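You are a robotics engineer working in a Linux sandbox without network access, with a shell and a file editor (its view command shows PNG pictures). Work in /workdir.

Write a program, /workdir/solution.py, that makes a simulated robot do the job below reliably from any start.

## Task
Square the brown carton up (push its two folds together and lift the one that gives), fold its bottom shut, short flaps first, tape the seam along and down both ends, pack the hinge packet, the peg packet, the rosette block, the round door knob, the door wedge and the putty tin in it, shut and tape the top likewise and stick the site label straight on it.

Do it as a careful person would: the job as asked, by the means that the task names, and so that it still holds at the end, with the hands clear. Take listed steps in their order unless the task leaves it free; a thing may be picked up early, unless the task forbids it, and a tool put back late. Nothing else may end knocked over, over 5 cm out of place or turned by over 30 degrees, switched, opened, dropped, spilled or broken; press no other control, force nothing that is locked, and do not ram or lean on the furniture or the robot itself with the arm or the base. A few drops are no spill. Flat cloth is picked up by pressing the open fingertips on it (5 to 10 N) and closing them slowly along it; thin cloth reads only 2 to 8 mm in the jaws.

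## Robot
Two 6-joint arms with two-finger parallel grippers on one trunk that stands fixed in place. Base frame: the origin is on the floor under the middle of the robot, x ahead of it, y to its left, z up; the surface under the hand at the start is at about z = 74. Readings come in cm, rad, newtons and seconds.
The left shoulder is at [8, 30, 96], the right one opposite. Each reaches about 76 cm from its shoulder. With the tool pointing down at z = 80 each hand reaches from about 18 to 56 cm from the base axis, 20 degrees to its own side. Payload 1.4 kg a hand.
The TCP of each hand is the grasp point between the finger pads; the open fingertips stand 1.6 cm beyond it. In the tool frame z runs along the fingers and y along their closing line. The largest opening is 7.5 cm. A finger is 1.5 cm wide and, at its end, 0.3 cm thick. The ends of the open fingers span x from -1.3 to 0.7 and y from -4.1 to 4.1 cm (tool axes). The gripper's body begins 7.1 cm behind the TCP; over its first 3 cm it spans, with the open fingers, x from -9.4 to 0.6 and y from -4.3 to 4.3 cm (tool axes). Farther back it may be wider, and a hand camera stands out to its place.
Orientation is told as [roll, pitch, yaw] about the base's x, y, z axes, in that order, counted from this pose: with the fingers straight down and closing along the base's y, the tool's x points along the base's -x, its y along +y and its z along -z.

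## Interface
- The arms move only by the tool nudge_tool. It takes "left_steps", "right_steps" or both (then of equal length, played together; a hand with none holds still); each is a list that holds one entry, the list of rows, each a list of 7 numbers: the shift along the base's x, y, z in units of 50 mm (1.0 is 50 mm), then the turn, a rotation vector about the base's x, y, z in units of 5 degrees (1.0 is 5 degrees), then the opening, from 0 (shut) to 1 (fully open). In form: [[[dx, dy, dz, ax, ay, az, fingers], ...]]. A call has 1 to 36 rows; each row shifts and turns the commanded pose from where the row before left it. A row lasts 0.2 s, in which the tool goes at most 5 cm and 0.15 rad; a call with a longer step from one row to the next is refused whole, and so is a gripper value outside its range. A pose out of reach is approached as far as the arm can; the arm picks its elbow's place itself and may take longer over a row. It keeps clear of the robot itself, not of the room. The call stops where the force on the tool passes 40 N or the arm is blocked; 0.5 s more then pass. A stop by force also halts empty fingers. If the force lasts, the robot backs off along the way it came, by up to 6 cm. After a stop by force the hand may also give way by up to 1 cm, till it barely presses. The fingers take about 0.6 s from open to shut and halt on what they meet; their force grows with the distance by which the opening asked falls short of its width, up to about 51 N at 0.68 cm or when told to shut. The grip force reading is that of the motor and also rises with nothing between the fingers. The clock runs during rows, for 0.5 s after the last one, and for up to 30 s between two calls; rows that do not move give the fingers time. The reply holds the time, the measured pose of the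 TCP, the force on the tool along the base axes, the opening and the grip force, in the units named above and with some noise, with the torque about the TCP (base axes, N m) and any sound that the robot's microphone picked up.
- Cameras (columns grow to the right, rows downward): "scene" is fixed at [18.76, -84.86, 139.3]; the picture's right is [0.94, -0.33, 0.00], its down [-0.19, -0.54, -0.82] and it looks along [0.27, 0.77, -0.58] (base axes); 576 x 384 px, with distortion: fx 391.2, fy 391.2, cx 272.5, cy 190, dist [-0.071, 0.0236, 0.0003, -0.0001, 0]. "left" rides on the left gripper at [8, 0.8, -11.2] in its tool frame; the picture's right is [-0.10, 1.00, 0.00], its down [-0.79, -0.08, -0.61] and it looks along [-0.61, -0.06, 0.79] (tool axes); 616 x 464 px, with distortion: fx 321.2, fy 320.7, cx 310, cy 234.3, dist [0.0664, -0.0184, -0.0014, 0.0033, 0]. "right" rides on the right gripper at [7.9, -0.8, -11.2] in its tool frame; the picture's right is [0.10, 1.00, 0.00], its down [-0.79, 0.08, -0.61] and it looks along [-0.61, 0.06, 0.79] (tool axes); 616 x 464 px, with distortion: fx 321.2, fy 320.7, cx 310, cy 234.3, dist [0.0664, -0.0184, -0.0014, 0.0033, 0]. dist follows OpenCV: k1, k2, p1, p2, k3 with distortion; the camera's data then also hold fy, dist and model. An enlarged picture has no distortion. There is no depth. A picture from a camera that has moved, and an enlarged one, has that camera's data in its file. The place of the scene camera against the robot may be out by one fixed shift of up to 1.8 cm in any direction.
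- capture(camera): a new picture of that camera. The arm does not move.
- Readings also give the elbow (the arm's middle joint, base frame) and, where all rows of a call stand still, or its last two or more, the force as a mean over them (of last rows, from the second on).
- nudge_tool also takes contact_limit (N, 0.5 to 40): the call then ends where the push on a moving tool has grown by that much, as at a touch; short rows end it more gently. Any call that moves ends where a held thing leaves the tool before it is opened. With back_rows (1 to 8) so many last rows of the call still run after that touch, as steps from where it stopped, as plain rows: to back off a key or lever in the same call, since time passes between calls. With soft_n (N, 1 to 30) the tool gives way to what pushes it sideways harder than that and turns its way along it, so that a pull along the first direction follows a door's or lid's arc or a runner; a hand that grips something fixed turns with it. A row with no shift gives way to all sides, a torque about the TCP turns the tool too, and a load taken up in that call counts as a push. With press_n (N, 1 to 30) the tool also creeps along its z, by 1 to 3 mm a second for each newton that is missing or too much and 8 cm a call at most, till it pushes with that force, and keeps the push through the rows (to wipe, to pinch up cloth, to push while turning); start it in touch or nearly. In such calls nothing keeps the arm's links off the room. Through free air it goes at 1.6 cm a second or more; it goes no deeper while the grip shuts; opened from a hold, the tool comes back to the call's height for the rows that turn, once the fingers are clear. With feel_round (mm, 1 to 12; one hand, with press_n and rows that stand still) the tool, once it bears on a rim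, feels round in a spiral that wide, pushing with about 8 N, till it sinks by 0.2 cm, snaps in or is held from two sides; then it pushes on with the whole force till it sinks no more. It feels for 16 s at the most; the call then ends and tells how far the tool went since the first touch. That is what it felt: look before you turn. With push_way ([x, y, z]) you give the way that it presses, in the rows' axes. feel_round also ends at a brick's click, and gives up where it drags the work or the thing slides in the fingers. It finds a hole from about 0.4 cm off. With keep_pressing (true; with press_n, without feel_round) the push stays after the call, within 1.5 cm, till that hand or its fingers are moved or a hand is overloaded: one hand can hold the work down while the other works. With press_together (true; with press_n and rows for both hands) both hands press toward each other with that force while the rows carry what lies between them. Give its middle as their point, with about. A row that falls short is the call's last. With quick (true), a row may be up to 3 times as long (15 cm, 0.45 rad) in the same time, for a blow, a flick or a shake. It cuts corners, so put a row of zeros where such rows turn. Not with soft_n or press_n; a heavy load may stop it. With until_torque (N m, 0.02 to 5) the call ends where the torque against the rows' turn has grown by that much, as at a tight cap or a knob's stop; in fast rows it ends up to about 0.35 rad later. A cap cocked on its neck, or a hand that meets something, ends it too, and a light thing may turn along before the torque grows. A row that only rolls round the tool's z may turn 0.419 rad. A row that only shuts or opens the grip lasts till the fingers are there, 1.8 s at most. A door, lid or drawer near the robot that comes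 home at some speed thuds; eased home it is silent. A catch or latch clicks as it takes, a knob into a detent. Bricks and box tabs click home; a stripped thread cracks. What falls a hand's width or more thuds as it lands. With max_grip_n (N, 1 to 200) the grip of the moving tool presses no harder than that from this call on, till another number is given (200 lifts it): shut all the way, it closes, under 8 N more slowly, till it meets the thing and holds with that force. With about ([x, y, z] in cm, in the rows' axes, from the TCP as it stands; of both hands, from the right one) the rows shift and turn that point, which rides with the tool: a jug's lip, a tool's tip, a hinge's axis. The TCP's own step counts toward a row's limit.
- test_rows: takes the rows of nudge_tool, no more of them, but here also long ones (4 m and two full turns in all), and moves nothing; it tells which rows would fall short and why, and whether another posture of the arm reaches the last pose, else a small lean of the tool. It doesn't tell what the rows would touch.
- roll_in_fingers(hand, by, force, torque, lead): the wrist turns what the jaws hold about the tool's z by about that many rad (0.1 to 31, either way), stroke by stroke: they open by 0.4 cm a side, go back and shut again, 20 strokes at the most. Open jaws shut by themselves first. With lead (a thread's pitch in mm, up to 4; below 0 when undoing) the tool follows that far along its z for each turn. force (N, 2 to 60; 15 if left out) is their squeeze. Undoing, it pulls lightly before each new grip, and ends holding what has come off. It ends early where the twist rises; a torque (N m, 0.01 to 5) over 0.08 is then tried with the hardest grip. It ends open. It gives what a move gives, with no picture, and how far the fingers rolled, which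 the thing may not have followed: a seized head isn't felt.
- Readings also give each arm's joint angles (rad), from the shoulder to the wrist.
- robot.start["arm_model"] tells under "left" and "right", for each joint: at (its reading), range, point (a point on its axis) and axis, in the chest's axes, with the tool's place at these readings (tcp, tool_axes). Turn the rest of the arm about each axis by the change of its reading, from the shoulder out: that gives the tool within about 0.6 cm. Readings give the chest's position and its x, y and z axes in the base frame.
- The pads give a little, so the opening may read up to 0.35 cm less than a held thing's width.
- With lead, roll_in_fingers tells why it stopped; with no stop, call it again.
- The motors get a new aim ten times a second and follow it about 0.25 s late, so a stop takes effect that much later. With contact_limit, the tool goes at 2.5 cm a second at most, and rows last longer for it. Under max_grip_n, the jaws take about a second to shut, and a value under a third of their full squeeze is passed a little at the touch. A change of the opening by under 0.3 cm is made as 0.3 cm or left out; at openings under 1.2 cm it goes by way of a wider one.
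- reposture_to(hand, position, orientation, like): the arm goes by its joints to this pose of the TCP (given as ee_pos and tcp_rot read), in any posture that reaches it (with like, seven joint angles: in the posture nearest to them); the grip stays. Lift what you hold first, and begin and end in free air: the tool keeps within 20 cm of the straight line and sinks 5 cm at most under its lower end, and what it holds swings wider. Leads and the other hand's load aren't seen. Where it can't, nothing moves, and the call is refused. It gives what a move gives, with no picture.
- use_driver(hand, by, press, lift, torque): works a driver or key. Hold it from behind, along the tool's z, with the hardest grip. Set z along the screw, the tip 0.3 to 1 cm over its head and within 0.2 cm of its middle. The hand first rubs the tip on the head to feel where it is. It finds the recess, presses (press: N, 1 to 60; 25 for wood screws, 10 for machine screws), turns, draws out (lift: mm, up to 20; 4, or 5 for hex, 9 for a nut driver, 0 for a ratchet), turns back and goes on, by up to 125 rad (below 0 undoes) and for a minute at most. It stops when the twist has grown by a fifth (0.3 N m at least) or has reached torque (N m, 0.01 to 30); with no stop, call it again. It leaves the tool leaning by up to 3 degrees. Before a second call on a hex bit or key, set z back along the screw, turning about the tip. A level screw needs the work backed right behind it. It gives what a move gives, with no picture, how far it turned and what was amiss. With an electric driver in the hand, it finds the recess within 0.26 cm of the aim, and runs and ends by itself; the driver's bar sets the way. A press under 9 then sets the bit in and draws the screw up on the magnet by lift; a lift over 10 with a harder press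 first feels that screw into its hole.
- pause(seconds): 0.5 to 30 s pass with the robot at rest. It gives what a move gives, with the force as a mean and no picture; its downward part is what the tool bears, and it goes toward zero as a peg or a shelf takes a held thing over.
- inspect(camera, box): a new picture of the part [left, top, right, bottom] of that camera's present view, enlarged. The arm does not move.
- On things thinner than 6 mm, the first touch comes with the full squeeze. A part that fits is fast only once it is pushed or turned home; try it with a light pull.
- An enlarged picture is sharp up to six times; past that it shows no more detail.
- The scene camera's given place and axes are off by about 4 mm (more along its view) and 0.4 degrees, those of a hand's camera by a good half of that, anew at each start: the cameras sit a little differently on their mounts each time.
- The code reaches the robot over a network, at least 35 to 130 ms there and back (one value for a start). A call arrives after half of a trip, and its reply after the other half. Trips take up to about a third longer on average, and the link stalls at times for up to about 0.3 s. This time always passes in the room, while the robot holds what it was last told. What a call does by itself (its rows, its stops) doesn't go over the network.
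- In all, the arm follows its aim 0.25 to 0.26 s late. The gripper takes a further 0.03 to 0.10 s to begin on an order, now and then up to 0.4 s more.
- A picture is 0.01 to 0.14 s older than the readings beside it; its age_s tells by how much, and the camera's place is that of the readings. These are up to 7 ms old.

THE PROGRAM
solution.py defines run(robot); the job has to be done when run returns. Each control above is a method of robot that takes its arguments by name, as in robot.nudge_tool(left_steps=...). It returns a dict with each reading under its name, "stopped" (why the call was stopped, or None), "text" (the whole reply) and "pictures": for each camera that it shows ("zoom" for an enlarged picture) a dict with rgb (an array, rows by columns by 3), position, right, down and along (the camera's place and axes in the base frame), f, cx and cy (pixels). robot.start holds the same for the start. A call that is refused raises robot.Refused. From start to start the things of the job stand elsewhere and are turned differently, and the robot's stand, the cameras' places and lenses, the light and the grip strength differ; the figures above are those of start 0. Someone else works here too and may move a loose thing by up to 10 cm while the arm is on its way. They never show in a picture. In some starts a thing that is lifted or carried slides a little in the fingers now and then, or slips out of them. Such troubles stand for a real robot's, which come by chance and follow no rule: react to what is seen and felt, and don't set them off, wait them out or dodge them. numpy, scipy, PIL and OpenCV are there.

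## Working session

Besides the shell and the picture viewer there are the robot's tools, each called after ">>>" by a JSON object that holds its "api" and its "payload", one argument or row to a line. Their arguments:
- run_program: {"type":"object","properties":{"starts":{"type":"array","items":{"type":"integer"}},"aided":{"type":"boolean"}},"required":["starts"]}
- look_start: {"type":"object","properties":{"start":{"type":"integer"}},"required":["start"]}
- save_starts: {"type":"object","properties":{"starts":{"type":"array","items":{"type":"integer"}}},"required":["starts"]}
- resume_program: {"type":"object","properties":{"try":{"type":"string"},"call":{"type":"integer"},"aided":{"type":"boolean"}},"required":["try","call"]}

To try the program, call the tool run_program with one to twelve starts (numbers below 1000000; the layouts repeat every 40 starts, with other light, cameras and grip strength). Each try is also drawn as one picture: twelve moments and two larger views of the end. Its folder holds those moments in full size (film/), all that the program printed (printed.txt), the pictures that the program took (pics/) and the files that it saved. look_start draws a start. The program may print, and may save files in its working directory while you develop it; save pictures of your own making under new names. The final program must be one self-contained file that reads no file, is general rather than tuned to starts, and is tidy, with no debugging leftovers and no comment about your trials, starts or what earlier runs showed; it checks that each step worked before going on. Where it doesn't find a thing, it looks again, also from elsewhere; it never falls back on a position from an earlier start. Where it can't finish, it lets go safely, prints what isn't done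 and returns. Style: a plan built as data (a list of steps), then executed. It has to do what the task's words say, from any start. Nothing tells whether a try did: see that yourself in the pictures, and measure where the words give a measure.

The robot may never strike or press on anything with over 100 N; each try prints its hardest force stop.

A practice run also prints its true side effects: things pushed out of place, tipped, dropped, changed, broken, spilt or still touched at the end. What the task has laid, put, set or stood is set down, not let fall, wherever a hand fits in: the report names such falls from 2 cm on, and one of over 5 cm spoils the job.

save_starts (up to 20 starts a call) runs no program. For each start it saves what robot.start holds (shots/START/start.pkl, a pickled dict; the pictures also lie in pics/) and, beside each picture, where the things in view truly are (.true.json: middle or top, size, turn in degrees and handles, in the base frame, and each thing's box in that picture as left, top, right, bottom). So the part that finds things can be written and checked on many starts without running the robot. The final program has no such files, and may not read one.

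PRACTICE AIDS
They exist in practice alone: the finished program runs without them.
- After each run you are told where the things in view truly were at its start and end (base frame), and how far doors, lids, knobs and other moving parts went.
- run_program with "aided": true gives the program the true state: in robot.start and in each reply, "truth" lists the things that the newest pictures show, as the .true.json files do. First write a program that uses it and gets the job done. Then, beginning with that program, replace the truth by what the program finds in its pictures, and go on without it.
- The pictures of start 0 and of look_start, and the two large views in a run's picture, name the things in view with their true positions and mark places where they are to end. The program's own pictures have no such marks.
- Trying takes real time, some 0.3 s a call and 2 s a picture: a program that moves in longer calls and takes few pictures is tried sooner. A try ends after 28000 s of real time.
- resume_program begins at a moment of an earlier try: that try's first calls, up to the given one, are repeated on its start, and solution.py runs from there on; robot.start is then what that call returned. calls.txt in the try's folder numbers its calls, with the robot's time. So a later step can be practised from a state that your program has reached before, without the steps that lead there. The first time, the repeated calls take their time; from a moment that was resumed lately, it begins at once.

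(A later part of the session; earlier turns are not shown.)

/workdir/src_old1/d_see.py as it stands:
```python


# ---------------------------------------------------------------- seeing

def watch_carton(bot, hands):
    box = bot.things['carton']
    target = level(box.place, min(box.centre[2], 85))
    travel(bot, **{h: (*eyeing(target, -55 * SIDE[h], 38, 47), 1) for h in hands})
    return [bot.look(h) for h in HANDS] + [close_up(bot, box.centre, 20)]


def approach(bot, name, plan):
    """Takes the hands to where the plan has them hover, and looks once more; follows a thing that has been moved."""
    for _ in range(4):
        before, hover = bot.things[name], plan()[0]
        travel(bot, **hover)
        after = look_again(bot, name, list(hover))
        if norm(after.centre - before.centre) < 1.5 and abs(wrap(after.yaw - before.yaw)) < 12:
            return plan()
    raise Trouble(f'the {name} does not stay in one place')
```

```bash
cd /workdir; cat src/h_pack.py
```

```text
# ---------------------------------------------------------------- packing

# Where each thing goes, across and along the carton, what it lies on, and how far it is slid along to get there.
# The short flaps must be able to dip in.
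SLOTS = {'hinge packet': (-3.1, 1.0, None, 0), 'peg packet': (3.1, 0, None, 1.7),
         'rosette block': (-2.9, -7.5, None, 0), 'door wedge': (3.3, -7.9, None, 1.7),
         'round door knob': (3.1, 0, 'peg packet', 0), 'putty tin': (-3.1, 0, 'hinge packet', 0)}
BOTTOM_LAYER = [name for name, slot in SLOTS.items() if not slot[2]]
AFTER = {'peg packet': ['door wedge'], 'round door knob': BOTTOM_LAYER, 'putty tin': BOTTOM_LAYER}


def holding(thing, grip, up=0.0, twist=0.0):
    """The tool pose for a grip (turn against the thing, lean, how far short of its middle) on a thing."""
    yaw, lean, short = grip
    F = turn(Z, thing.yaw + yaw + twist)
    R = F @ rpy(0, -lean)
    pads = level(thing.centre, thing.foot + up + 0.5 + 1.0 * cos(lean) + 0.7 * sin(abs(lean))) - short * F @ X
    return pads - 0.6 * R[:, 2], R


def grips(thing):
    """All grips across a thing, those nearest to its middle first."""
    period, spare = min(TURNS[thing.name], 180) or 15, (thing.size[0] / 2 - 1.3) * bool(TURNS[thing.name])
    found = []
    for yaw in range(0, 360, period):
        heavy = 1.4 * cos(yaw) * (thing.name == 'door wedge')
        found += [(abs(short - heavy) + abs(lean - 20) / 15, (yaw, lean, short)) for lean in range(0, 51, 5)
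                  for short in np.arange(-4, 5) * 0.65 if abs(short) <= spare and abs(short - heavy) < 2.7]
    return [grip for _, grip in sorted(found)]


def free_grip(bot, thing, grip, twist=0.0, spare=0.5):
    """Whether the open hand can come down on a thing, with room to spare."""
    blocks = blocks_of(bot, thing.name)
    poses = [holding(thing, grip, up, twist) for up in (0, 6)]
    beyond = [(p + 1.5 * spare * unit(p - vec(6, 30, 96)), R) for p, R in poses]
    return reach('left', poses + beyond) > spare / 8 and all(clearance(bot, 'left', pose, 7.5, blocks) > spare for pose in poses)


def way_in(box, name, grip):
    """The poses by which the hand lowers a thing into its slot, leaning a little away from the nearer wall."""
    across, along, under, slide = SLOTS[name]
    foot = TABLE + 2 * CARD + (ITEMS[under][2] if under else 0)
    slot = Thing(ITEMS[name], box.place + box.axes @ vec(across, along, 0), box.yaw - 90 - grip[0], foot, name)
    p, R = holding(slot, grip)
    rise, tilt, way = TABLE + 21 - foot, -9 if across > 0 else 6, []
    for up in (*line(rise, 2.8, 7), *[0.4] * bool(slide), 0):
        inward, tilted = (np.interp(up, [2, 9, rise], values) for values in ([0, across - 1.5, across - 1], [tilt, -10, -22]))
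        way.append((p + box.axes @ vec(-inward, slide * bool(up), up), turn(box.axes[:, 1], tilted) @ R))
    return way, slot


def walls_of(box):
    u, v = line(0, 1, 24)[:, None, None], line(0, 1, 11)[:, None]
    return balls(np.vstack([(a + (b - a) * u + (d - a) * v).reshape(-1, 3) for a, b, _, d in box.panels()[:8]]), CARD / 2)


def packing_grips(box, thing):
    """The grips with which the hand fits into the open carton, down to the thing's slot."""
    walls = walls_of(box)

    @cache
    def room_for(lean, short):
        way = way_in(box, thing.name, (0, lean, short))[0]
        hands = [body('left', joints('left', *pose)[0], thing.size[1] + 0.9) for pose in way]
        return min(20 * reach('left', way), *(gap(hand, walls) for hand in hands)) if hands[-1][36, 1] < box.place[1] + LONG else -9

    enough = min(0.45, max(room_for(*grip[1:]) for grip in grips(thing)) - 0.2)
    return [grip for grip in grips(thing) if room_for(*grip[1:]) > enough]


def require_hold(bot, name):
    require(abs(bot.left.opening - ITEMS[name][1] + 0.15) < 0.6, f'the {name} is not in the fingers')


def take(bot, name, grip, twist=0.0):
    """Grips a thing with the left hand and lifts it."""
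    def plan():
        thing = bot.things[name]
        require(free_grip(bot, thing, grip, twist, 0.05), f'the {name} cannot be taken as it lies now', Shifted)
        return dict(left=(*holding(thing, grip, 6, twist), 1)), thing

    _, thing = approach(bot, name, plan)
    bot.known['target'] = name
    bot.go('left', holding(thing, grip, 3, twist), settle=2)
    bot.go('left', holding(thing, grip, 0, twist), step=1, settle=1)
    show(bot, 'low', ['left'])
    bot.go('left', (None, None, 0), rest=4)
    spy_item(bot, name, 'shut', thing)
    require_hold(bot, name)
    p, R = holding(thing, grip)
    ends = [(thing.centre + thing.axes @ X * end * (thing.size[0] - thing.size[1]) / 2 - p) @ R for end in (-1, 1)]
    bot.left.hold(name, balls(ends, thing.size[1] / 2))
    bot.known['taken'] = grip, thing.varied([0, 0, twist])
    del bot.things[name]
    bot.go('left', holding(thing, grip, 6, twist), step=2)


def release(bot, name):
    bot.left.hold(None)
    bot.go('left', (None, None, (ITEMS[name][1] + 0.9) / 7.5), rest=3)


def set_down(bot, grip, place):
    travel(bot, left=(*holding(place, grip, 6), 0))
    bot.go('left', holding(place, grip, 2), settle=2)
    bot.go('left', holding(place, grip, 0), step=0.6, settle=1)
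    spy_item(bot, place.name, 'down', place)
    release(bot, place.name)
    bot.things[place.name] = place
    bot.go('left', holding(place, grip, 6))


def set_by(bot, name, grip, twist):
    """Moves a thing to the nearest place that is out of the way and from which it can be packed."""
    thing, (front, _, left) = bot.things[name], bot.known['edges']
    box = Carton(bot.known['work place'], 0, lower=[90] * 4) if lying(bot) else bot.things['carton']
    wanted, blocks = packing_grips(box, thing), blocks_of(bot, name) + [work_room(bot)]
    places = [Thing(thing.size, vec(6, 30, 0) + turn(Z, bearing) @ X * radius, bearing + angle - grip[0], name=name)
              for radius in range(24, 50, 2) for bearing in range(-10, 61, 5) for angle in (0, 30, -30)]
    places = [place for place in places if place.centre[0] > front + 5 and place.centre[1] < left - 7
              and norm(place.centre - thing.centre) > 2]
    places.sort(key=lambda place: norm(place.centre - thing.centre) - 10 * min(7.5, room(balls([place.centre], 0), blocks)))
    for place in places:
        if free_grip(bot, place, grip, spare=1.0) and any(free_grip(bot, place, later, spare=1.1) for later in wanted[:12]):
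            break
    else:
        raise Trouble(f'there is no room to set the {name} by')
    note('set by', name, grip, twist, place.centre, place.yaw)
    take(bot, name, grip, twist)
    set_down(bot, grip, place)


def work_room(bot):
    return Thing((34, 40, 20), bot.known['work place'])


def put_in(bot, name, grip):
    """Takes a thing and sets it down in its slot."""
    def plan():
        way = way_in(bot.things['carton'], name, grip)[0]
        return dict(left=(*way[0], 0), right=(*bot.right.aim, 1)), way

    note('put in', name, grip)
    take(bot, name, grip)
    before = bot.things['carton']
    approach(bot, 'carton', plan)
    box = bot.things['carton']
    if norm(box.place - before.place) < 1.5:
        bot.things['carton'] = box.but(place=(box.place + before.place) / 2)
    way = plan()[1]
    bot.go('left', *way[:7], step=2, settle=2)
    spy_item(bot, name, 'above', way_in(bot.things['carton'], name, grip)[1])
    bot.go('left', *way[7:], step=0.6, rest=1)
    spy_item(bot, name, 'down', way_in(bot.things['carton'], name, grip)[1]); show(bot, 'down', ['left'])
    release(bot, name)
    bot.go('left', (way[-1][0] + 2.5 * Z,), *way[5::-1], step=2)
    spy_item(bot, name, 'in', way_in(bot.things['carton'], name, grip)[1]); spy(bot, 'in')


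def any_grip(bot, thing):
    """A grip and a twist against it with which the thing can be taken at all, if there is one."""
    return next(((grip, twist) for twist in (0, 15, -15, 25, -25) for grip in grips(thing) if free_grip(bot, thing, grip, twist)), None)


def drag(bot, name):
    """Draws a thing that is too far off for a grip toward the arm, with two fingertips pressed on its top."""
    def plan():
        thing, blocks = bot.things[name], blocks_of(bot, name)
        bearing = heading(thing.centre - vec(6, 30, 0))
        top = thing.centre + 0.6 * turn(Z, bearing) @ X - 1.4 * thing.axes[:, 0] * (name == 'door wedge')
        top[2] = TABLE + min(thing.size[2], 2.2) + 0.8 * (thing.size[2] > 3)
        R = first_in_reach('left', [rpy(0, -lean, bearing) for lean in range(20, 75, 5)], lambda R: [(tip(top + up * Z, R), R) for up in (0, 5)])
        shift = max((-10 * turn(Z, bearing + aside) @ X for aside in (0, 20, -20, 40, -40, 60, -60)),
                    key=lambda shift: min(6.5, room(balls(thing.centre + line(0.3 * shift, shift, 6), 0), blocks)))
        return dict(left=(tip(top + 5 * Z, R), R, 1)), tip(top, R), shift

    _, p, shift = approach(bot, name, plan)
    bot.known['target'] = name
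    bot.go('left', (p + 2 * Z, None, 0.25), settle=1)
    bot.go('left', (p,), (p, None, None, -4 * Z), (p + shift,), step=0.8, rest=1)
    bot.go('left', (None, None, None, NONE), (p + shift + 5 * Z,), step=1.5)
    bot.things[name] = bot.things[name].varied([*shift[:2], 0])
    find(bot, name, hands=['left'])


def bring_nearer(bot, things):
    """Makes one of the things easier to take: sets it by, or drags the nearest one where none can be gripped."""
    for thing in things:
        grip = any_grip(bot, thing)
        if grip:
            return set_by(bot, thing.name, *grip)
    drag(bot, things[0].name)


def clear_work_place(bot):
    """Sets by what lies where the carton is to be made up."""
    for name in [*ITEMS] * 4:
        if work_room(bot).distance(bot.things[name].centre) < 0:
            with suppress(Shifted):
                bring_nearer(bot, [bot.things[name]])


def pack_one(bot):
    """Packs the nearest thing whose turn it is. Where none can be taken as it lies, one is first brought nearer."""
    for _ in range(8):
        waiting = [bot.things[name] for name in ITEMS if name in bot.things]
        due = [thing for thing in waiting if not any(name in bot.things for name in AFTER.get(thing.name, ()))]
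        due.sort(key=lambda thing: norm(thing.centre - vec(6, 30, TABLE)))
        with suppress(Shifted):
            for thing in due:
                for grip in packing_grips(bot.things['carton'], thing):
                    if free_grip(bot, thing, grip):
                        return put_in(bot, thing.name, grip)
            bring_nearer(bot, due)
    raise Trouble('the things cannot be brought within reach')
```

```bash
cd /workdir; cat src/d_see.py
```

```text
# ---------------------------------------------------------------- finding the things

CELL, FAINT = 0.4, -0.07
AHEAD, ACROSS = np.arange(12, 80, CELL), np.arange(-76, 76, CELL)
BENDS = {'skew': vec(15, 0, 0, 0, 0), 'short flaps': vec(0, 20, 20, 0, 0), 'long flaps': vec(0, 0, 0, 15, 15)}


def table_tones(views):
    """The tones of the table in one camera's pictures: of all that lies on it, it is the plainest."""
    grid = sheet(line(40, 66, 27), line(-45, 60, 100), TABLE)
    seen = np.vstack([tones(view.sample(view.rgb, grid))[view.sample(view.free, grid) > 250] for view in views])
    middle = np.median(seen[seen[:, 1] - seen[:, 2] < np.median(seen[:, 1] - seen[:, 2])], 0)
    for _ in range(3):
        middle = np.median(seen[norm(seen[:, 1:] - middle[1:]) < 0.07], 0)
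    return middle


def best_fit(guesses, views, spread, others):
    """The best fit from several first guesses, each in the pictures that show it best; none may lie in another thing."""
    faces, best = [other.shape()[0] for other in others], (guesses[0], -1.0)
    for guess in guesses:
        probe = Probe(guess)
        ranked = sorted(views, key=lambda view: -probe.weights(guess, view, faces)[0].sum() / norm(guess.centre - view.eye))
        thing, merit = fit(guess, ranked[:5], spread, others)
        if merit > best[1] and all(other.block().distance(level(thing.centre, TABLE + 0.3)) > 0 for other in others):
            best = thing, merit
    return best


class Survey:
    """Pictures of the whole table, merged into views from above."""

    def __init__(self, views):
        self.views, self.tops = views, {}

    def from_above(self, height):
        """The tones that most pictures agree on at a height, on a level grid; not a number where none shows it."""
        if height not in self.tops:
            grid, layers = sheet(AHEAD, ACROSS, TABLE + height), []
            for view in self.views:
                shown = (norm(grid - view.eye) < 3 * (view.eye[2] - TABLE - height)) & (view.sample(view.free, grid) > 250)
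                layers.append(np.where(shown[..., None], tones(view.sample(view.rgb, grid)) - view.table, np.nan))
            self.tops[height] = np.ma.median(np.ma.masked_invalid(layers), 0).filled(np.nan)
        return self.tops[height]

    def edges(self):
        """How near the table comes to the robot, and how far it goes to the right and to the left."""
        def onset(strip, count):
            return np.argmax(np.convolve(strip, [1] * 8 + [-1] * 8, 'same')[:count])

        bare = np.nan_to_num(likeness(self.from_above(0), 'table'), nan=-1) > 0
        front = np.mean([AHEAD[onset(bare[:, np.abs(ACROSS - y) < 10].mean(1), 75)] for y in (-35, 35)])
        strip = bare[(AHEAD > front + 2) & (AHEAD < 70)].mean(0)
        return front, ACROSS[onset(strip, 85)], ACROSS[-1 - onset(strip[::-1], 70)]

    def patches(self, height, paint, size, allowed):
        """The middles of the patches that best suit a paint, the best one first."""
        like = np.nan_to_num(likeness(self.from_above(height), paint), nan=-1).astype(np.float32)
        like, grid = cv2.GaussianBlur(like, (0, 0), size / 3 / CELL) - 3 * ~allowed, sheet(AHEAD, ACROSS, TABLE)
        for _ in range(4):
            middle = grid[np.unravel_index(like.argmax(), like.shape)]
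            like[norm(grid - middle) < size + 2] = -9
            yield middle

    def guesses(self, name, allowed):
        """For each likely place of a thing, the ways in which it may lie there."""
        if name == 'carton':
            return ([Carton(p, 8, -90, -88)] for p in self.patches(0, 'card', 22, allowed))
        if name == 'gun':
            return ([Thing(SIZES[name], p - turn(Z, yaw) @ ROLL, yaw, name=name) for yaw in range(0, 360, 90)]
                    for p in self.patches(4, 'orange', 9, allowed))
        if name == 'feeder':
            return ([Thing(SIZES[name], p, yaw, name=name) for yaw in (-20, 15)]
                    for p in self.patches(7.5, 'white', 8, allowed & (ACROSS < -15) & (AHEAD < 70)[:, None]))
        return ([Thing(SIZES[name], p, yaw, name=name) for yaw in range(0, TURNS[name], 90) or [0]]
                for p in self.patches(2.3, SHAPES[name][0][2][0], 4, allowed))

    def seek(self, name, others, edges, near=NONE, within=np.inf):
        """Finds a thing on the table by its paint; returns it with the merit of its fit."""
        grid, (front, right, left) = sheet(AHEAD, ACROSS, TABLE), edges
        x, y = grid[..., 0], grid[..., 1]
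        allowed = np.all([x > front, x < 77, y > right, y < left, norm(grid - level(near, TABLE)) < within]
                         + [other.block().distance(grid) > 0.5 for other in others], 0)
        fits = []
        for guesses in self.guesses(name, allowed):
            fits.append(best_fit(guesses, self.views, [2, 2, 25 * bool(TURNS.get(name, 1))], others))
            if fits[-1][1] > 0.1:
                break
        return max(fits, key=lambda found: found[1])


def others_than(bot, name):
    return [thing for other, thing in bot.things.items() if other != name]


def look_round(bot, hands, shift):
    """New pictures of the whole table, from those postures of the survey, shifted a little, that are free."""
    views = []
    for degrees in SURVEY:
        poses = {h: posture(h, np.add(degrees, [shift, 0, -abs(shift), 0, 0, 0])) for h in hands}
        poses = {h: (*pose, bot.arm[h].idle()) for h, pose in poses.items() if clearance(bot, h, pose, 7.5, blocks_of(bot)) > 3}
        if poses:
            travel(bot, **poses)
            views += [bot.look(h) for h in poses]
    travel(bot, **{h: (*posture(h, REST), bot.arm[h].idle()) for h in hands})
    return views


def take_stock(bot):
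    """Finds the edges of the table and all things of the job."""
    survey = Survey(bot.known['survey'])
    edges = bot.known['edges'] = survey.edges()
    bot.known['work place'] = vec(np.clip(edges[0] + 11, 39, 45), 0, TABLE)
    for name in ('carton', 'gun', 'feeder', *ITEMS):
        bot.things.pop(name, None)
        for shift in (0, -12, 10):
            survey = Survey(survey.views + look_round(bot, HANDS, shift)) if shift else survey
            thing, merit = survey.seek(name, others_than(bot, name), edges)
            seen(bot, name, thing, merit)
            if merit > 0:
                break
        require(merit > FAINT, f'the {name} is not found')
        bot.things[name] = thing
    del bot.known['survey']


def play_of(box, bends):
    """By how much the skew and the upper flaps of the carton may differ from what is expected. Tape keeps it from skewing."""
    play = sum((BENDS[bend] for bend in bends), np.r_[0, 4 * (box.upper < 80)] * (box.skew > -80))
    return play * np.r_[box.lower[0] < 45, np.ones(4)]


def refit(bot, name, views, bends=(), guess=None, least=0.0):
    """Looks for a thing where it is expected and, since it may have been moved, round about. True if it is there."""
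    guess, others, turns = guess or bot.things[name], others_than(bot, name), bool(TURNS.get(name, 1))
    give = play_of(guess, bends) if name == 'carton' else [6 * (name in ITEMS)]
    spreads = ((1.5, 6), (5, 16)) if least >= 0 else ((1.5, 6),)
    thing, merit = max((best_fit([guess], views, np.r_[shift, shift, angle * turns, give], others) for shift, angle in spreads),
                       key=lambda found: found[1])
    seen(bot, name, thing, merit, views)
    if merit > least:
        bot.things[name] = thing if name == 'carton' else Thing(thing.size, thing.centre, thing.yaw, name=name)
        bot.known['last views'] = views
    return merit > least


def watch(bot, name, hands, aside):
    """Takes the hands to where their cameras see a thing well, and takes a picture with each."""
    thing, blocks, goals = bot.things[name], blocks_of(bot), {}
    target = level(thing.centre, min(thing.centre[2], 85))
    for h in hands:
        if name == 'carton':
            bearing, slope, distance = -55 * SIDE[h], 38, 47
        else:
            bearing, slope, distance = heading(target - vec(6, 30 * SIDE[h], 0)), 60, 36
        options = [(eyeing(target, bearing + aside + 15 * i, slope + 10 * j, distance + 6 * k), i * i + j * j + k * k)
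                   for i in range(-2, 3) for j in range(-2, 3) for k in (-1, 0, 1, 2)]
        options.sort(key=lambda option: option[1] + 200 * max(0, 0.1 - joints(h, *option[0])[1]))
        goals[h] = (*max(options[:30], key=lambda option: min(3, clearance(bot, h, option[0], 7.5, blocks)))[0], bot.arm[h].idle())
    travel(bot, **goals)
    return [bot.look(h) for h in hands]


def find(bot, name, *bends, hands=HANDS):
    """Finds a thing anew: from where it is best seen, then from other sides, then by a search."""
    views = []
    for aside in (0, 25, -25):
        views += watch(bot, name, hands, aside)
        if refit(bot, name, views, bends):
            return bot.things[name]
    if name == 'carton':
        box, before = bot.things[name], bot.known['carton before']
        mishaps = [before, box.but(pitch=-90 - box.pitch), *(box.but(yaw=box.yaw + angle) for angle in (45, 90, -45))]
        found = any(refit(bot, name, views, bends, guess, 0.03) for guess in mishaps)
    else:
        found = search(bot, name, hands, 17)
    require(found or refit(bot, name, views[:len(hands)], bends, least=FAINT), f'the {name} is not found')
    return bot.things[name]


def search(bot, name, hands, within):
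    """Looks for a thing round about where it last was. True if it is found."""
    views = []
    for shift in (0, -12):
        views += look_round(bot, hands, shift)
        thing, merit = Survey(views).seek(name, others_than(bot, name), bot.known['edges'], bot.things[name].centre, within)
        seen(bot, name, thing, merit, views)
        if merit > 0:
            bot.things[name] = thing
            break
    return merit > 0


def approach(bot, name, plan):
    """Takes the hands to where the plan has them hover, and looks once more; follows a thing that has been moved."""
    for _ in range(4):
        before, hover = bot.things[name], plan()[0]
        travel(bot, **hover)
        if not refit(bot, name, [bot.look(h) for h in hover]):
            find(bot, name, hands=list(hover))
            travel(bot, **plan()[0])
        after = bot.things[name]
        if norm(after.centre - before.centre) < 1.5 and abs(wrap(after.yaw - before.yaw, TURNS.get(name, 360) or 1)) < 12:
            return plan()
    raise Trouble(f'the {name} does not stay in one place')
```

```bash
cd /workdir; cat src/a_base.py
```

```text
"""Makes up a flat carton, packs it, tapes it shut and labels it, with two arms.

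Lengths are in cm, angles in degrees (joint angles in rad), forces in N; all in the base frame.
"""
import re
from contextlib import suppress
from functools import cache

import cv2
import numpy as np
from scipy.sparse import coo_matrix
from scipy.sparse.csgraph import connected_components
from scipy.spatial.distance import cdist
from scipy.spatial.transform import Rotation

TABLE = 74.0
HANDS = ('left', 'right')
SIDE = {'left': 1.0, 'right': -1.0}
X, Y, Z = np.eye(3)
NONE = np.zeros(3)
DOWN = np.diag([-1.0, 1.0, -1.0])


class Trouble(Exception):
    """A step did not give what it should."""


class Doubt(Trouble):
    """A result does not look right, but the rest of the job can go on."""


class Shifted(Trouble):
    """A thing does not lie as the plan for it had assumed; nothing has been touched yet."""


def require(condition, message, kind=Trouble):
    if not condition:
        raise kind(message)


# ---------------------------------------------------------------- geometry

def vec(*values):
    return np.array(values, float)


def norm(v):
    return np.linalg.norm(v, axis=-1)


def unit(v):
    return np.asarray(v, float) / norm(v)


def sin(degrees):
    return np.sin(np.radians(degrees))


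def cos(degrees):
    return np.cos(np.radians(degrees))


def wrap(degrees, period=360):
    return (degrees + period / 2) % period - period / 2


def heading(v):
    return np.degrees(np.arctan2(v[1], v[0]))


def level(p, z):
    return vec(p[0], p[1], z)


def spin(v):
    """Rotation matrix of a rotation vector."""
    return cv2.Rodrigues(np.asarray(v, float))[0]


def rotvec(R):
    return Rotation.from_matrix(R).as_rotvec()


def turn(axis, degrees):
    return spin(unit(axis) * np.radians(degrees))


def rpy(roll=0.0, pitch=0.0, yaw=0.0):
    """Tool axes, counted from fingers down; a negative pitch points them ahead."""
    return turn(Z, yaw) @ turn(Y, pitch) @ turn(X, roll) @ DOWN


def frame(z, y):
    x = unit(np.cross(y, z))
    return np.column_stack([x, np.cross(unit(z), x), unit(z)])


def tip(p, R):
    """The TCP for fingertips at p."""
    return p - 1.6 * R[:, 2]


# ---------------------------------------------------------------- the arms

LIMITS = np.array([[-2.58, 3.01], [-1.53, 2.05], [0.04, 3.05], [-1.53, 1.53], [0.04, 3.10], [-2.05, 2.05]])
STIFFNESS = vec(80, 80, 80, 11, 10, 10)
SLACK = vec(0.007, 0.020, 0.017, 0.017, 0.013, 0.013)
WRIST = vec(4.4, 0, 16.63)


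def chain(hand, q):
    """Tool position and axes, and each joint's point and axis, at the joint angles q."""
    s = SIDE[hand]
    axes = [-s * Z, Y, Y, Y, s * X, s * Z]
    links = [vec(6, 30 * s, 96), 2 * X, 26.4 * Z, vec(24.5, 0, 6.0), -7.4 * Z, NONE]
    p, R, points, ways = NONE, np.eye(3), [], []
    for link, axis, angle in zip(links, axes, q - vec(0, 0, 1, 1, 1, 0) * np.pi / 2):
        p = p + R @ link
        points.append(p)
        ways.append(R @ axis)
        R = R @ spin(axis * angle)
    R = R @ DOWN
    return p + R @ WRIST, R, np.array(points), np.array(ways)


def joints(hand, p, R):
    """Joint angles for a tool pose, and their least distance from a limit (below 0: out of reach)."""
    s = SIDE[hand]
    w = p - R @ WRIST - vec(6, 30 * s, 96)
    azimuth = np.arctan2(w[1], w[0])
    L = spin(-azimuth * Z) @ R
    side = np.arcsin(np.clip(L[1, 2], -1, 1))
    pitch = (np.arctan2(-L[2, 2], L[0, 2]) + 2.0) % (2 * np.pi) - 2.0
    M = (spin((pitch - np.pi / 2) * Y) @ spin(side * X)).T @ L @ DOWN
    r, h = np.hypot(w[0], w[1]) - 2 - 7.4 * np.cos(pitch), w[2] + 7.4 * np.sin(pitch)
    d, upper, lower = np.hypot(r, h), 26.4, np.hypot(24.5, 6.0)
    bend = np.arccos(np.clip((d * d - upper ** 2 - lower ** 2) / (2 * upper * lower), -1, 1))
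    shoulder = np.arctan2(r, h) - np.arctan2(lower * np.sin(bend), upper + lower * np.cos(bend))
    elbow = bend + np.arctan2(6.0, 24.5)
    q = vec(-s * azimuth, shoulder, elbow, pitch - shoulder - elbow + np.pi / 2, np.pi / 2 + s * side,
            s * np.arctan2(M[1, 0], M[0, 0]))
    return q, min(np.min(q - LIMITS[:, 0]), np.min(LIMITS[:, 1] - q), (upper + lower - d) / 5)


def read_pose(reading, hand):
    return np.array(reading[hand + '_ee_pos']), rpy(*np.degrees(reading[hand + '_tcp_rot']))


class Arm:
    """One arm: where it is meant to be, and the command that brings its soft joints there."""

    def __init__(self, hand, reading):
        self.hand = hand
        self.offset, self.mount, self.table = np.zeros(6), np.zeros(6), None
        self.grip = min(1.0, reading[hand + '_opening'] / 7.5)
        self.read(reading)
        self.sent, self.astray = self.read_at, False
        self.restart()
        self.hold(None)

    def hold(self, name, spheres=(), load=(0.0, NONE), point=1.2 * Z):
        """Notes what the hand holds: the spheres that fill it, its weight and middle, and its work point, in tool axes."""
        self.holds, self.width, self.load, self.point = name, self.opening, load, point
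        self.held = np.reshape(spheres, (-1, 4))

    def has_lost(self, text):
        return self.holds and (f'({self.hand} hand): the held thing left' in text or self.opening < self.width / 2 - 0.05)

    def read(self, reading):
        self.read_at = read_pose(reading, self.hand)
        self.opening = reading[self.hand + '_opening']

    def restart(self):
        self.aim, self.way, self.bias, self.push = self.pose(), np.zeros(6), np.zeros(6), NONE

    def angles(self):
        return joints(self.hand, *self.read_at)[0] + self.offset

    def pose(self):
        return chain(self.hand, self.angles())[:2]

    def tips(self):
        p, R = self.pose()
        return p + 1.6 * R[:, 2]

    def idle(self):
        """The opening for a way through free air."""
        return 0 if self.holds else 1

    def levers(self, q, point):
        p, R, points, axes = chain(self.hand, q)
        return np.cross(axes, p + R @ point - points) / 100

    def felt(self):
        """The hand's push on its work, from how far the joints trail their command."""
        q = self.angles()
        lag = joints(self.hand, *self.sent)[0] + self.offset - q - SLACK * self.way
        torque = STIFFNESS * lag - self.levers(q, self.load[1])[:, 2] * self.load[0]
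        weight = 1 / (STIFFNESS * SLACK + 0.2)
        return np.linalg.lstsq(self.levers(q, self.point) * weight[:, None], torque * weight, rcond=None)[0]

    def command(self, q, push):
        """The pose to ask for; where a joint meets its limit, the others keep the work point in place."""
        torque = self.levers(q, self.point) @ push + self.levers(q, self.load[1])[:, 2] * self.load[0]
        wish = q - self.offset + SLACK * self.way + self.bias + torque / STIFFNESS
        held = np.clip(wish, LIMITS[:, 0], LIMITS[:, 1])
        if np.any(held != wish):
            levers = self.levers(q, self.point).T
            held[:3] += np.linalg.lstsq(levers[:, :3], levers @ (wish - held), rcond=0.08)[0]
        return chain(self.hand, held)[:2]


def swing(hand, start, end, lift=0.0):
    """Waypoints from one pose to another, evenly through the joints."""
    q0, q1 = joints(hand, *start)[0], joints(hand, *end)[0]
    count = int(np.abs(q1 - q0).max() / 0.12) + 1
    way = []
    for share in np.arange(1, count + 1) / count:
        p, R = chain(hand, q0 + (q1 - q0) * share)[:2]
        way.append((p + Z * lift * np.sin(np.pi * share), R))
    return way


def finely(poses, stages):
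    """The stages, with as many between them as keep every row within the robot's longest step."""
    fine = []
    for stage in stages:
        steps = [(p - p0, rotvec(R @ R0.T)) for (p0, R0, *_), (p, R, _) in zip(poses, stage)]
        count = max(int(max(norm(shift) / 4.9, norm(angle) / 0.147)) + 1 for shift, angle in steps)
        fine += [[(p - shift * rest, spin(-angle * rest) @ R, opening) for (p, R, opening), (shift, angle) in zip(stage, steps)]
                 for rest in np.arange(count)[::-1] / count]
        poses = stage
    return fine


def rows_of(start, goals):
    return [np.r_[(p - p0) / 5, np.degrees(rotvec(R @ R0.T)) / 5, opening].tolist()
            for (p0, R0, *_), (p, R, opening) in zip([start, *goals], goals)]


class Bot:
    """The robot, with its readings and pictures put right by what the survey has found."""

    def __init__(self, robot):
        self.robot = robot
        self.arm = {h: Arm(h, robot.start) for h in HANDS}
        self.left, self.right = self.arm['left'], self.arm['right']
        self.heard = ''
        self.known = {}
        self.things = {}
        self.lost = {}

    def take(self, reply):
        for arm in self.arm.values():
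            arm.read(reply)
        self.heard += ''.join(re.findall(r'heard:(.*\w)', reply['text']))
        return reply

    def wait(self, seconds):
        self.take(self.robot.pause(seconds=seconds))

    def send(self, goals):
        """Plays (position, axes, opening) goals for each hand.

        Any stop sets the commands of both hands to their readings. After a harmless one they are taken up again.
        """
        hands, todo, mishaps = list(goals), list(zip(*goals.values())), 0
        while todo:
            arms = [self.arm[h] for h in hands]
            todo = finely([arm.sent for arm in arms], todo)
            size = int(np.ceil(len(todo) / np.ceil(len(todo) / 36)))
            rows = {arm.hand + '_steps': [rows_of(arm.sent, part)] for arm, part in zip(arms, zip(*todo[:size]))}
            reply = self.take(self.robot.nudge_tool(**rows))
            stop, short = reply['stopped'] or '', 'out of reach' in reply['text']
            cut = re.search(r'row (\d+)', stop or reply['text']) if stop or short else None
            size = min(size, int(cut[1])) if cut else size
            for arm, (p, R, opening) in zip(arms, todo[size - 1]):
                arm.sent, arm.grip = (p, R), opening
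                if f'{arm.hand} hand out of reach' in reply['text']:
                    arm.sent, arm.astray = arm.command(arm.angles(), arm.push), True
            if stop:
                still = [arm for arm in self.arm.values() if arm not in arms]
                hands += [arm.hand for arm in still]
                todo = [(*stage, *((*arm.sent, arm.grip) for arm in still)) for stage in todo]
                for arm in self.arm.values():
                    arm.sent = arm.read_at
            emptied = [arm for arm in self.arm.values() if arm.has_lost(reply['text'])]
            mishaps += 3 if stop else bool(cut)
            if emptied or mishaps > 8 or stop and not re.search('left the tool|was blocked;', stop):
                for h in hands:
                    self.arm[h].restart()
                for arm in emptied:
                    self.lose(arm)
                raise Trouble('a move was stopped')
            todo = todo[size - bool(stop):]
            if len(todo) == 1 and '(right hand): the arm was blocked' in stop and self.right.load[0]:
                last = dict(zip(hands, todo[0]))
                self.set_command(self.right, *last['right'][:2])
                hands, todo = ['left'], [(last['left'],)]

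    def set_command(self, arm, p, R):
        """Commands a pose near the present one outright, also where a load makes the arm trail it by far."""
        with suppress(self.robot.Refused):
            angles = Rotation.from_matrix(R @ DOWN).as_euler('xyz')
            self.take(self.robot.reposture_to(hand=arm.hand, position=p.tolist(), orientation=angles.tolist()))
            arm.sent, arm.astray = (p, R), False

    def lose(self, arm):
        """Notes where a thing has slipped out of a hand."""
        name, (p, R) = arm.holds, arm.pose()
        self.lost[name] = p + R @ arm.load[1]
        arm.hold(None)
        raise Trouble(f'the {name} has slipped from the fingers')

    def move(self, left=None, right=None, step=3.0, turn_step=0.11, rest=0, settle=0):
        """Straight legs through waypoints (position, axes, opening, push); None keeps a value."""
        ways = {h: way for h, way in zip(HANDS, (left, right)) if way is not None}
        goals = {h: [] for h in ways}
        now = {h: (*self.arm[h].aim, self.arm[h].grip, self.arm[h].push) for h in ways}
        q = {h: joints(h, *self.arm[h].aim)[0] for h in ways}
        for k in range(max(len(way) for way in ways.values())):
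            given = {h: (*(way[k] if k < len(way) else ()), *[None] * 4) for h, way in ways.items()}
            to = {h: [old if new is None else new for old, new in zip(now[h], given[h])] for h in ways}
            legs = {h: (to[h][0] - now[h][0], rotvec(to[h][1] @ now[h][1].T), to[h][3] - now[h][3]) for h in ways}
            count = max(int(max(norm(shift) / step, norm(angle) / turn_step, norm(push) / 2.5) - 1e-6) + 1
                        for shift, angle, push in legs.values())
            for h, (shift, angle, push) in legs.items():
                arm = self.arm[h]
                for share in np.arange(1, count + 1) / count:
                    ahead = self.solve(h, now[h][0] + shift * share, spin(angle * share) @ now[h][1], to[h][2])
                    arm.way = np.clip(arm.way + (ahead - q[h]) / 0.002, -1, 1)
                    q[h] = ahead
                    goals[h].append((*arm.command(ahead, now[h][3] + push * share), to[h][2]))
            now = to
        for h in ways:
            goals[h] += goals[h][-1:] * rest
            self.arm[h].aim, self.arm[h].push = tuple(now[h][:2]), now[h][3]
        self.send(goals)
        for _ in range(settle):
            self.settle(ways)

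    def regain(self):
        """In free air: gives a hand whose command is no longer known exactly a new one."""
        for arm in self.arm.values():
            if (arm.astray or norm(arm.pose()[0] - arm.aim[0]) > 3) and not norm(arm.push):
                self.set_command(arm, *arm.sent)

    def solve(self, hand, p, R, opening):
        q, margin = joints(hand, p, R)
        require(margin > -0.2, f'the {hand} hand cannot reach {np.round(p)}')
        return q

    def settle(self, hands):
        """Takes out what friction has left between the aim and the readings."""
        goals = {}
        for h in hands:
            arm = self.arm[h]
            p, R = arm.pose()
            if norm(p - arm.aim[0]) > 0.12 or norm(rotvec(R @ arm.aim[1].T)) > 0.02:
                q = joints(h, *arm.aim)[0]
                gap = np.clip(q - arm.angles(), -0.05, 0.05)
                off = np.abs(gap) > 0.0015
                arm.bias = arm.bias + off * gap * np.where(gap * arm.way > 0, 0.9, 0.4)
                arm.way = np.where(off, np.sign(gap), arm.way)
                goals[h] = [(*arm.command(q, arm.push), arm.grip)] * 2
        if goals:
            self.send(goals)

    def go(self, hand, *way, **options):
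        self.move(**{hand: way}, **options)

    def both(self, way_of, **options):
        self.move(*(way_of(h) for h in HANDS), **options)

    def look(self, hand):
        return View(hand, self.robot.capture(camera=hand)['pictures'][hand], self.arm)
```

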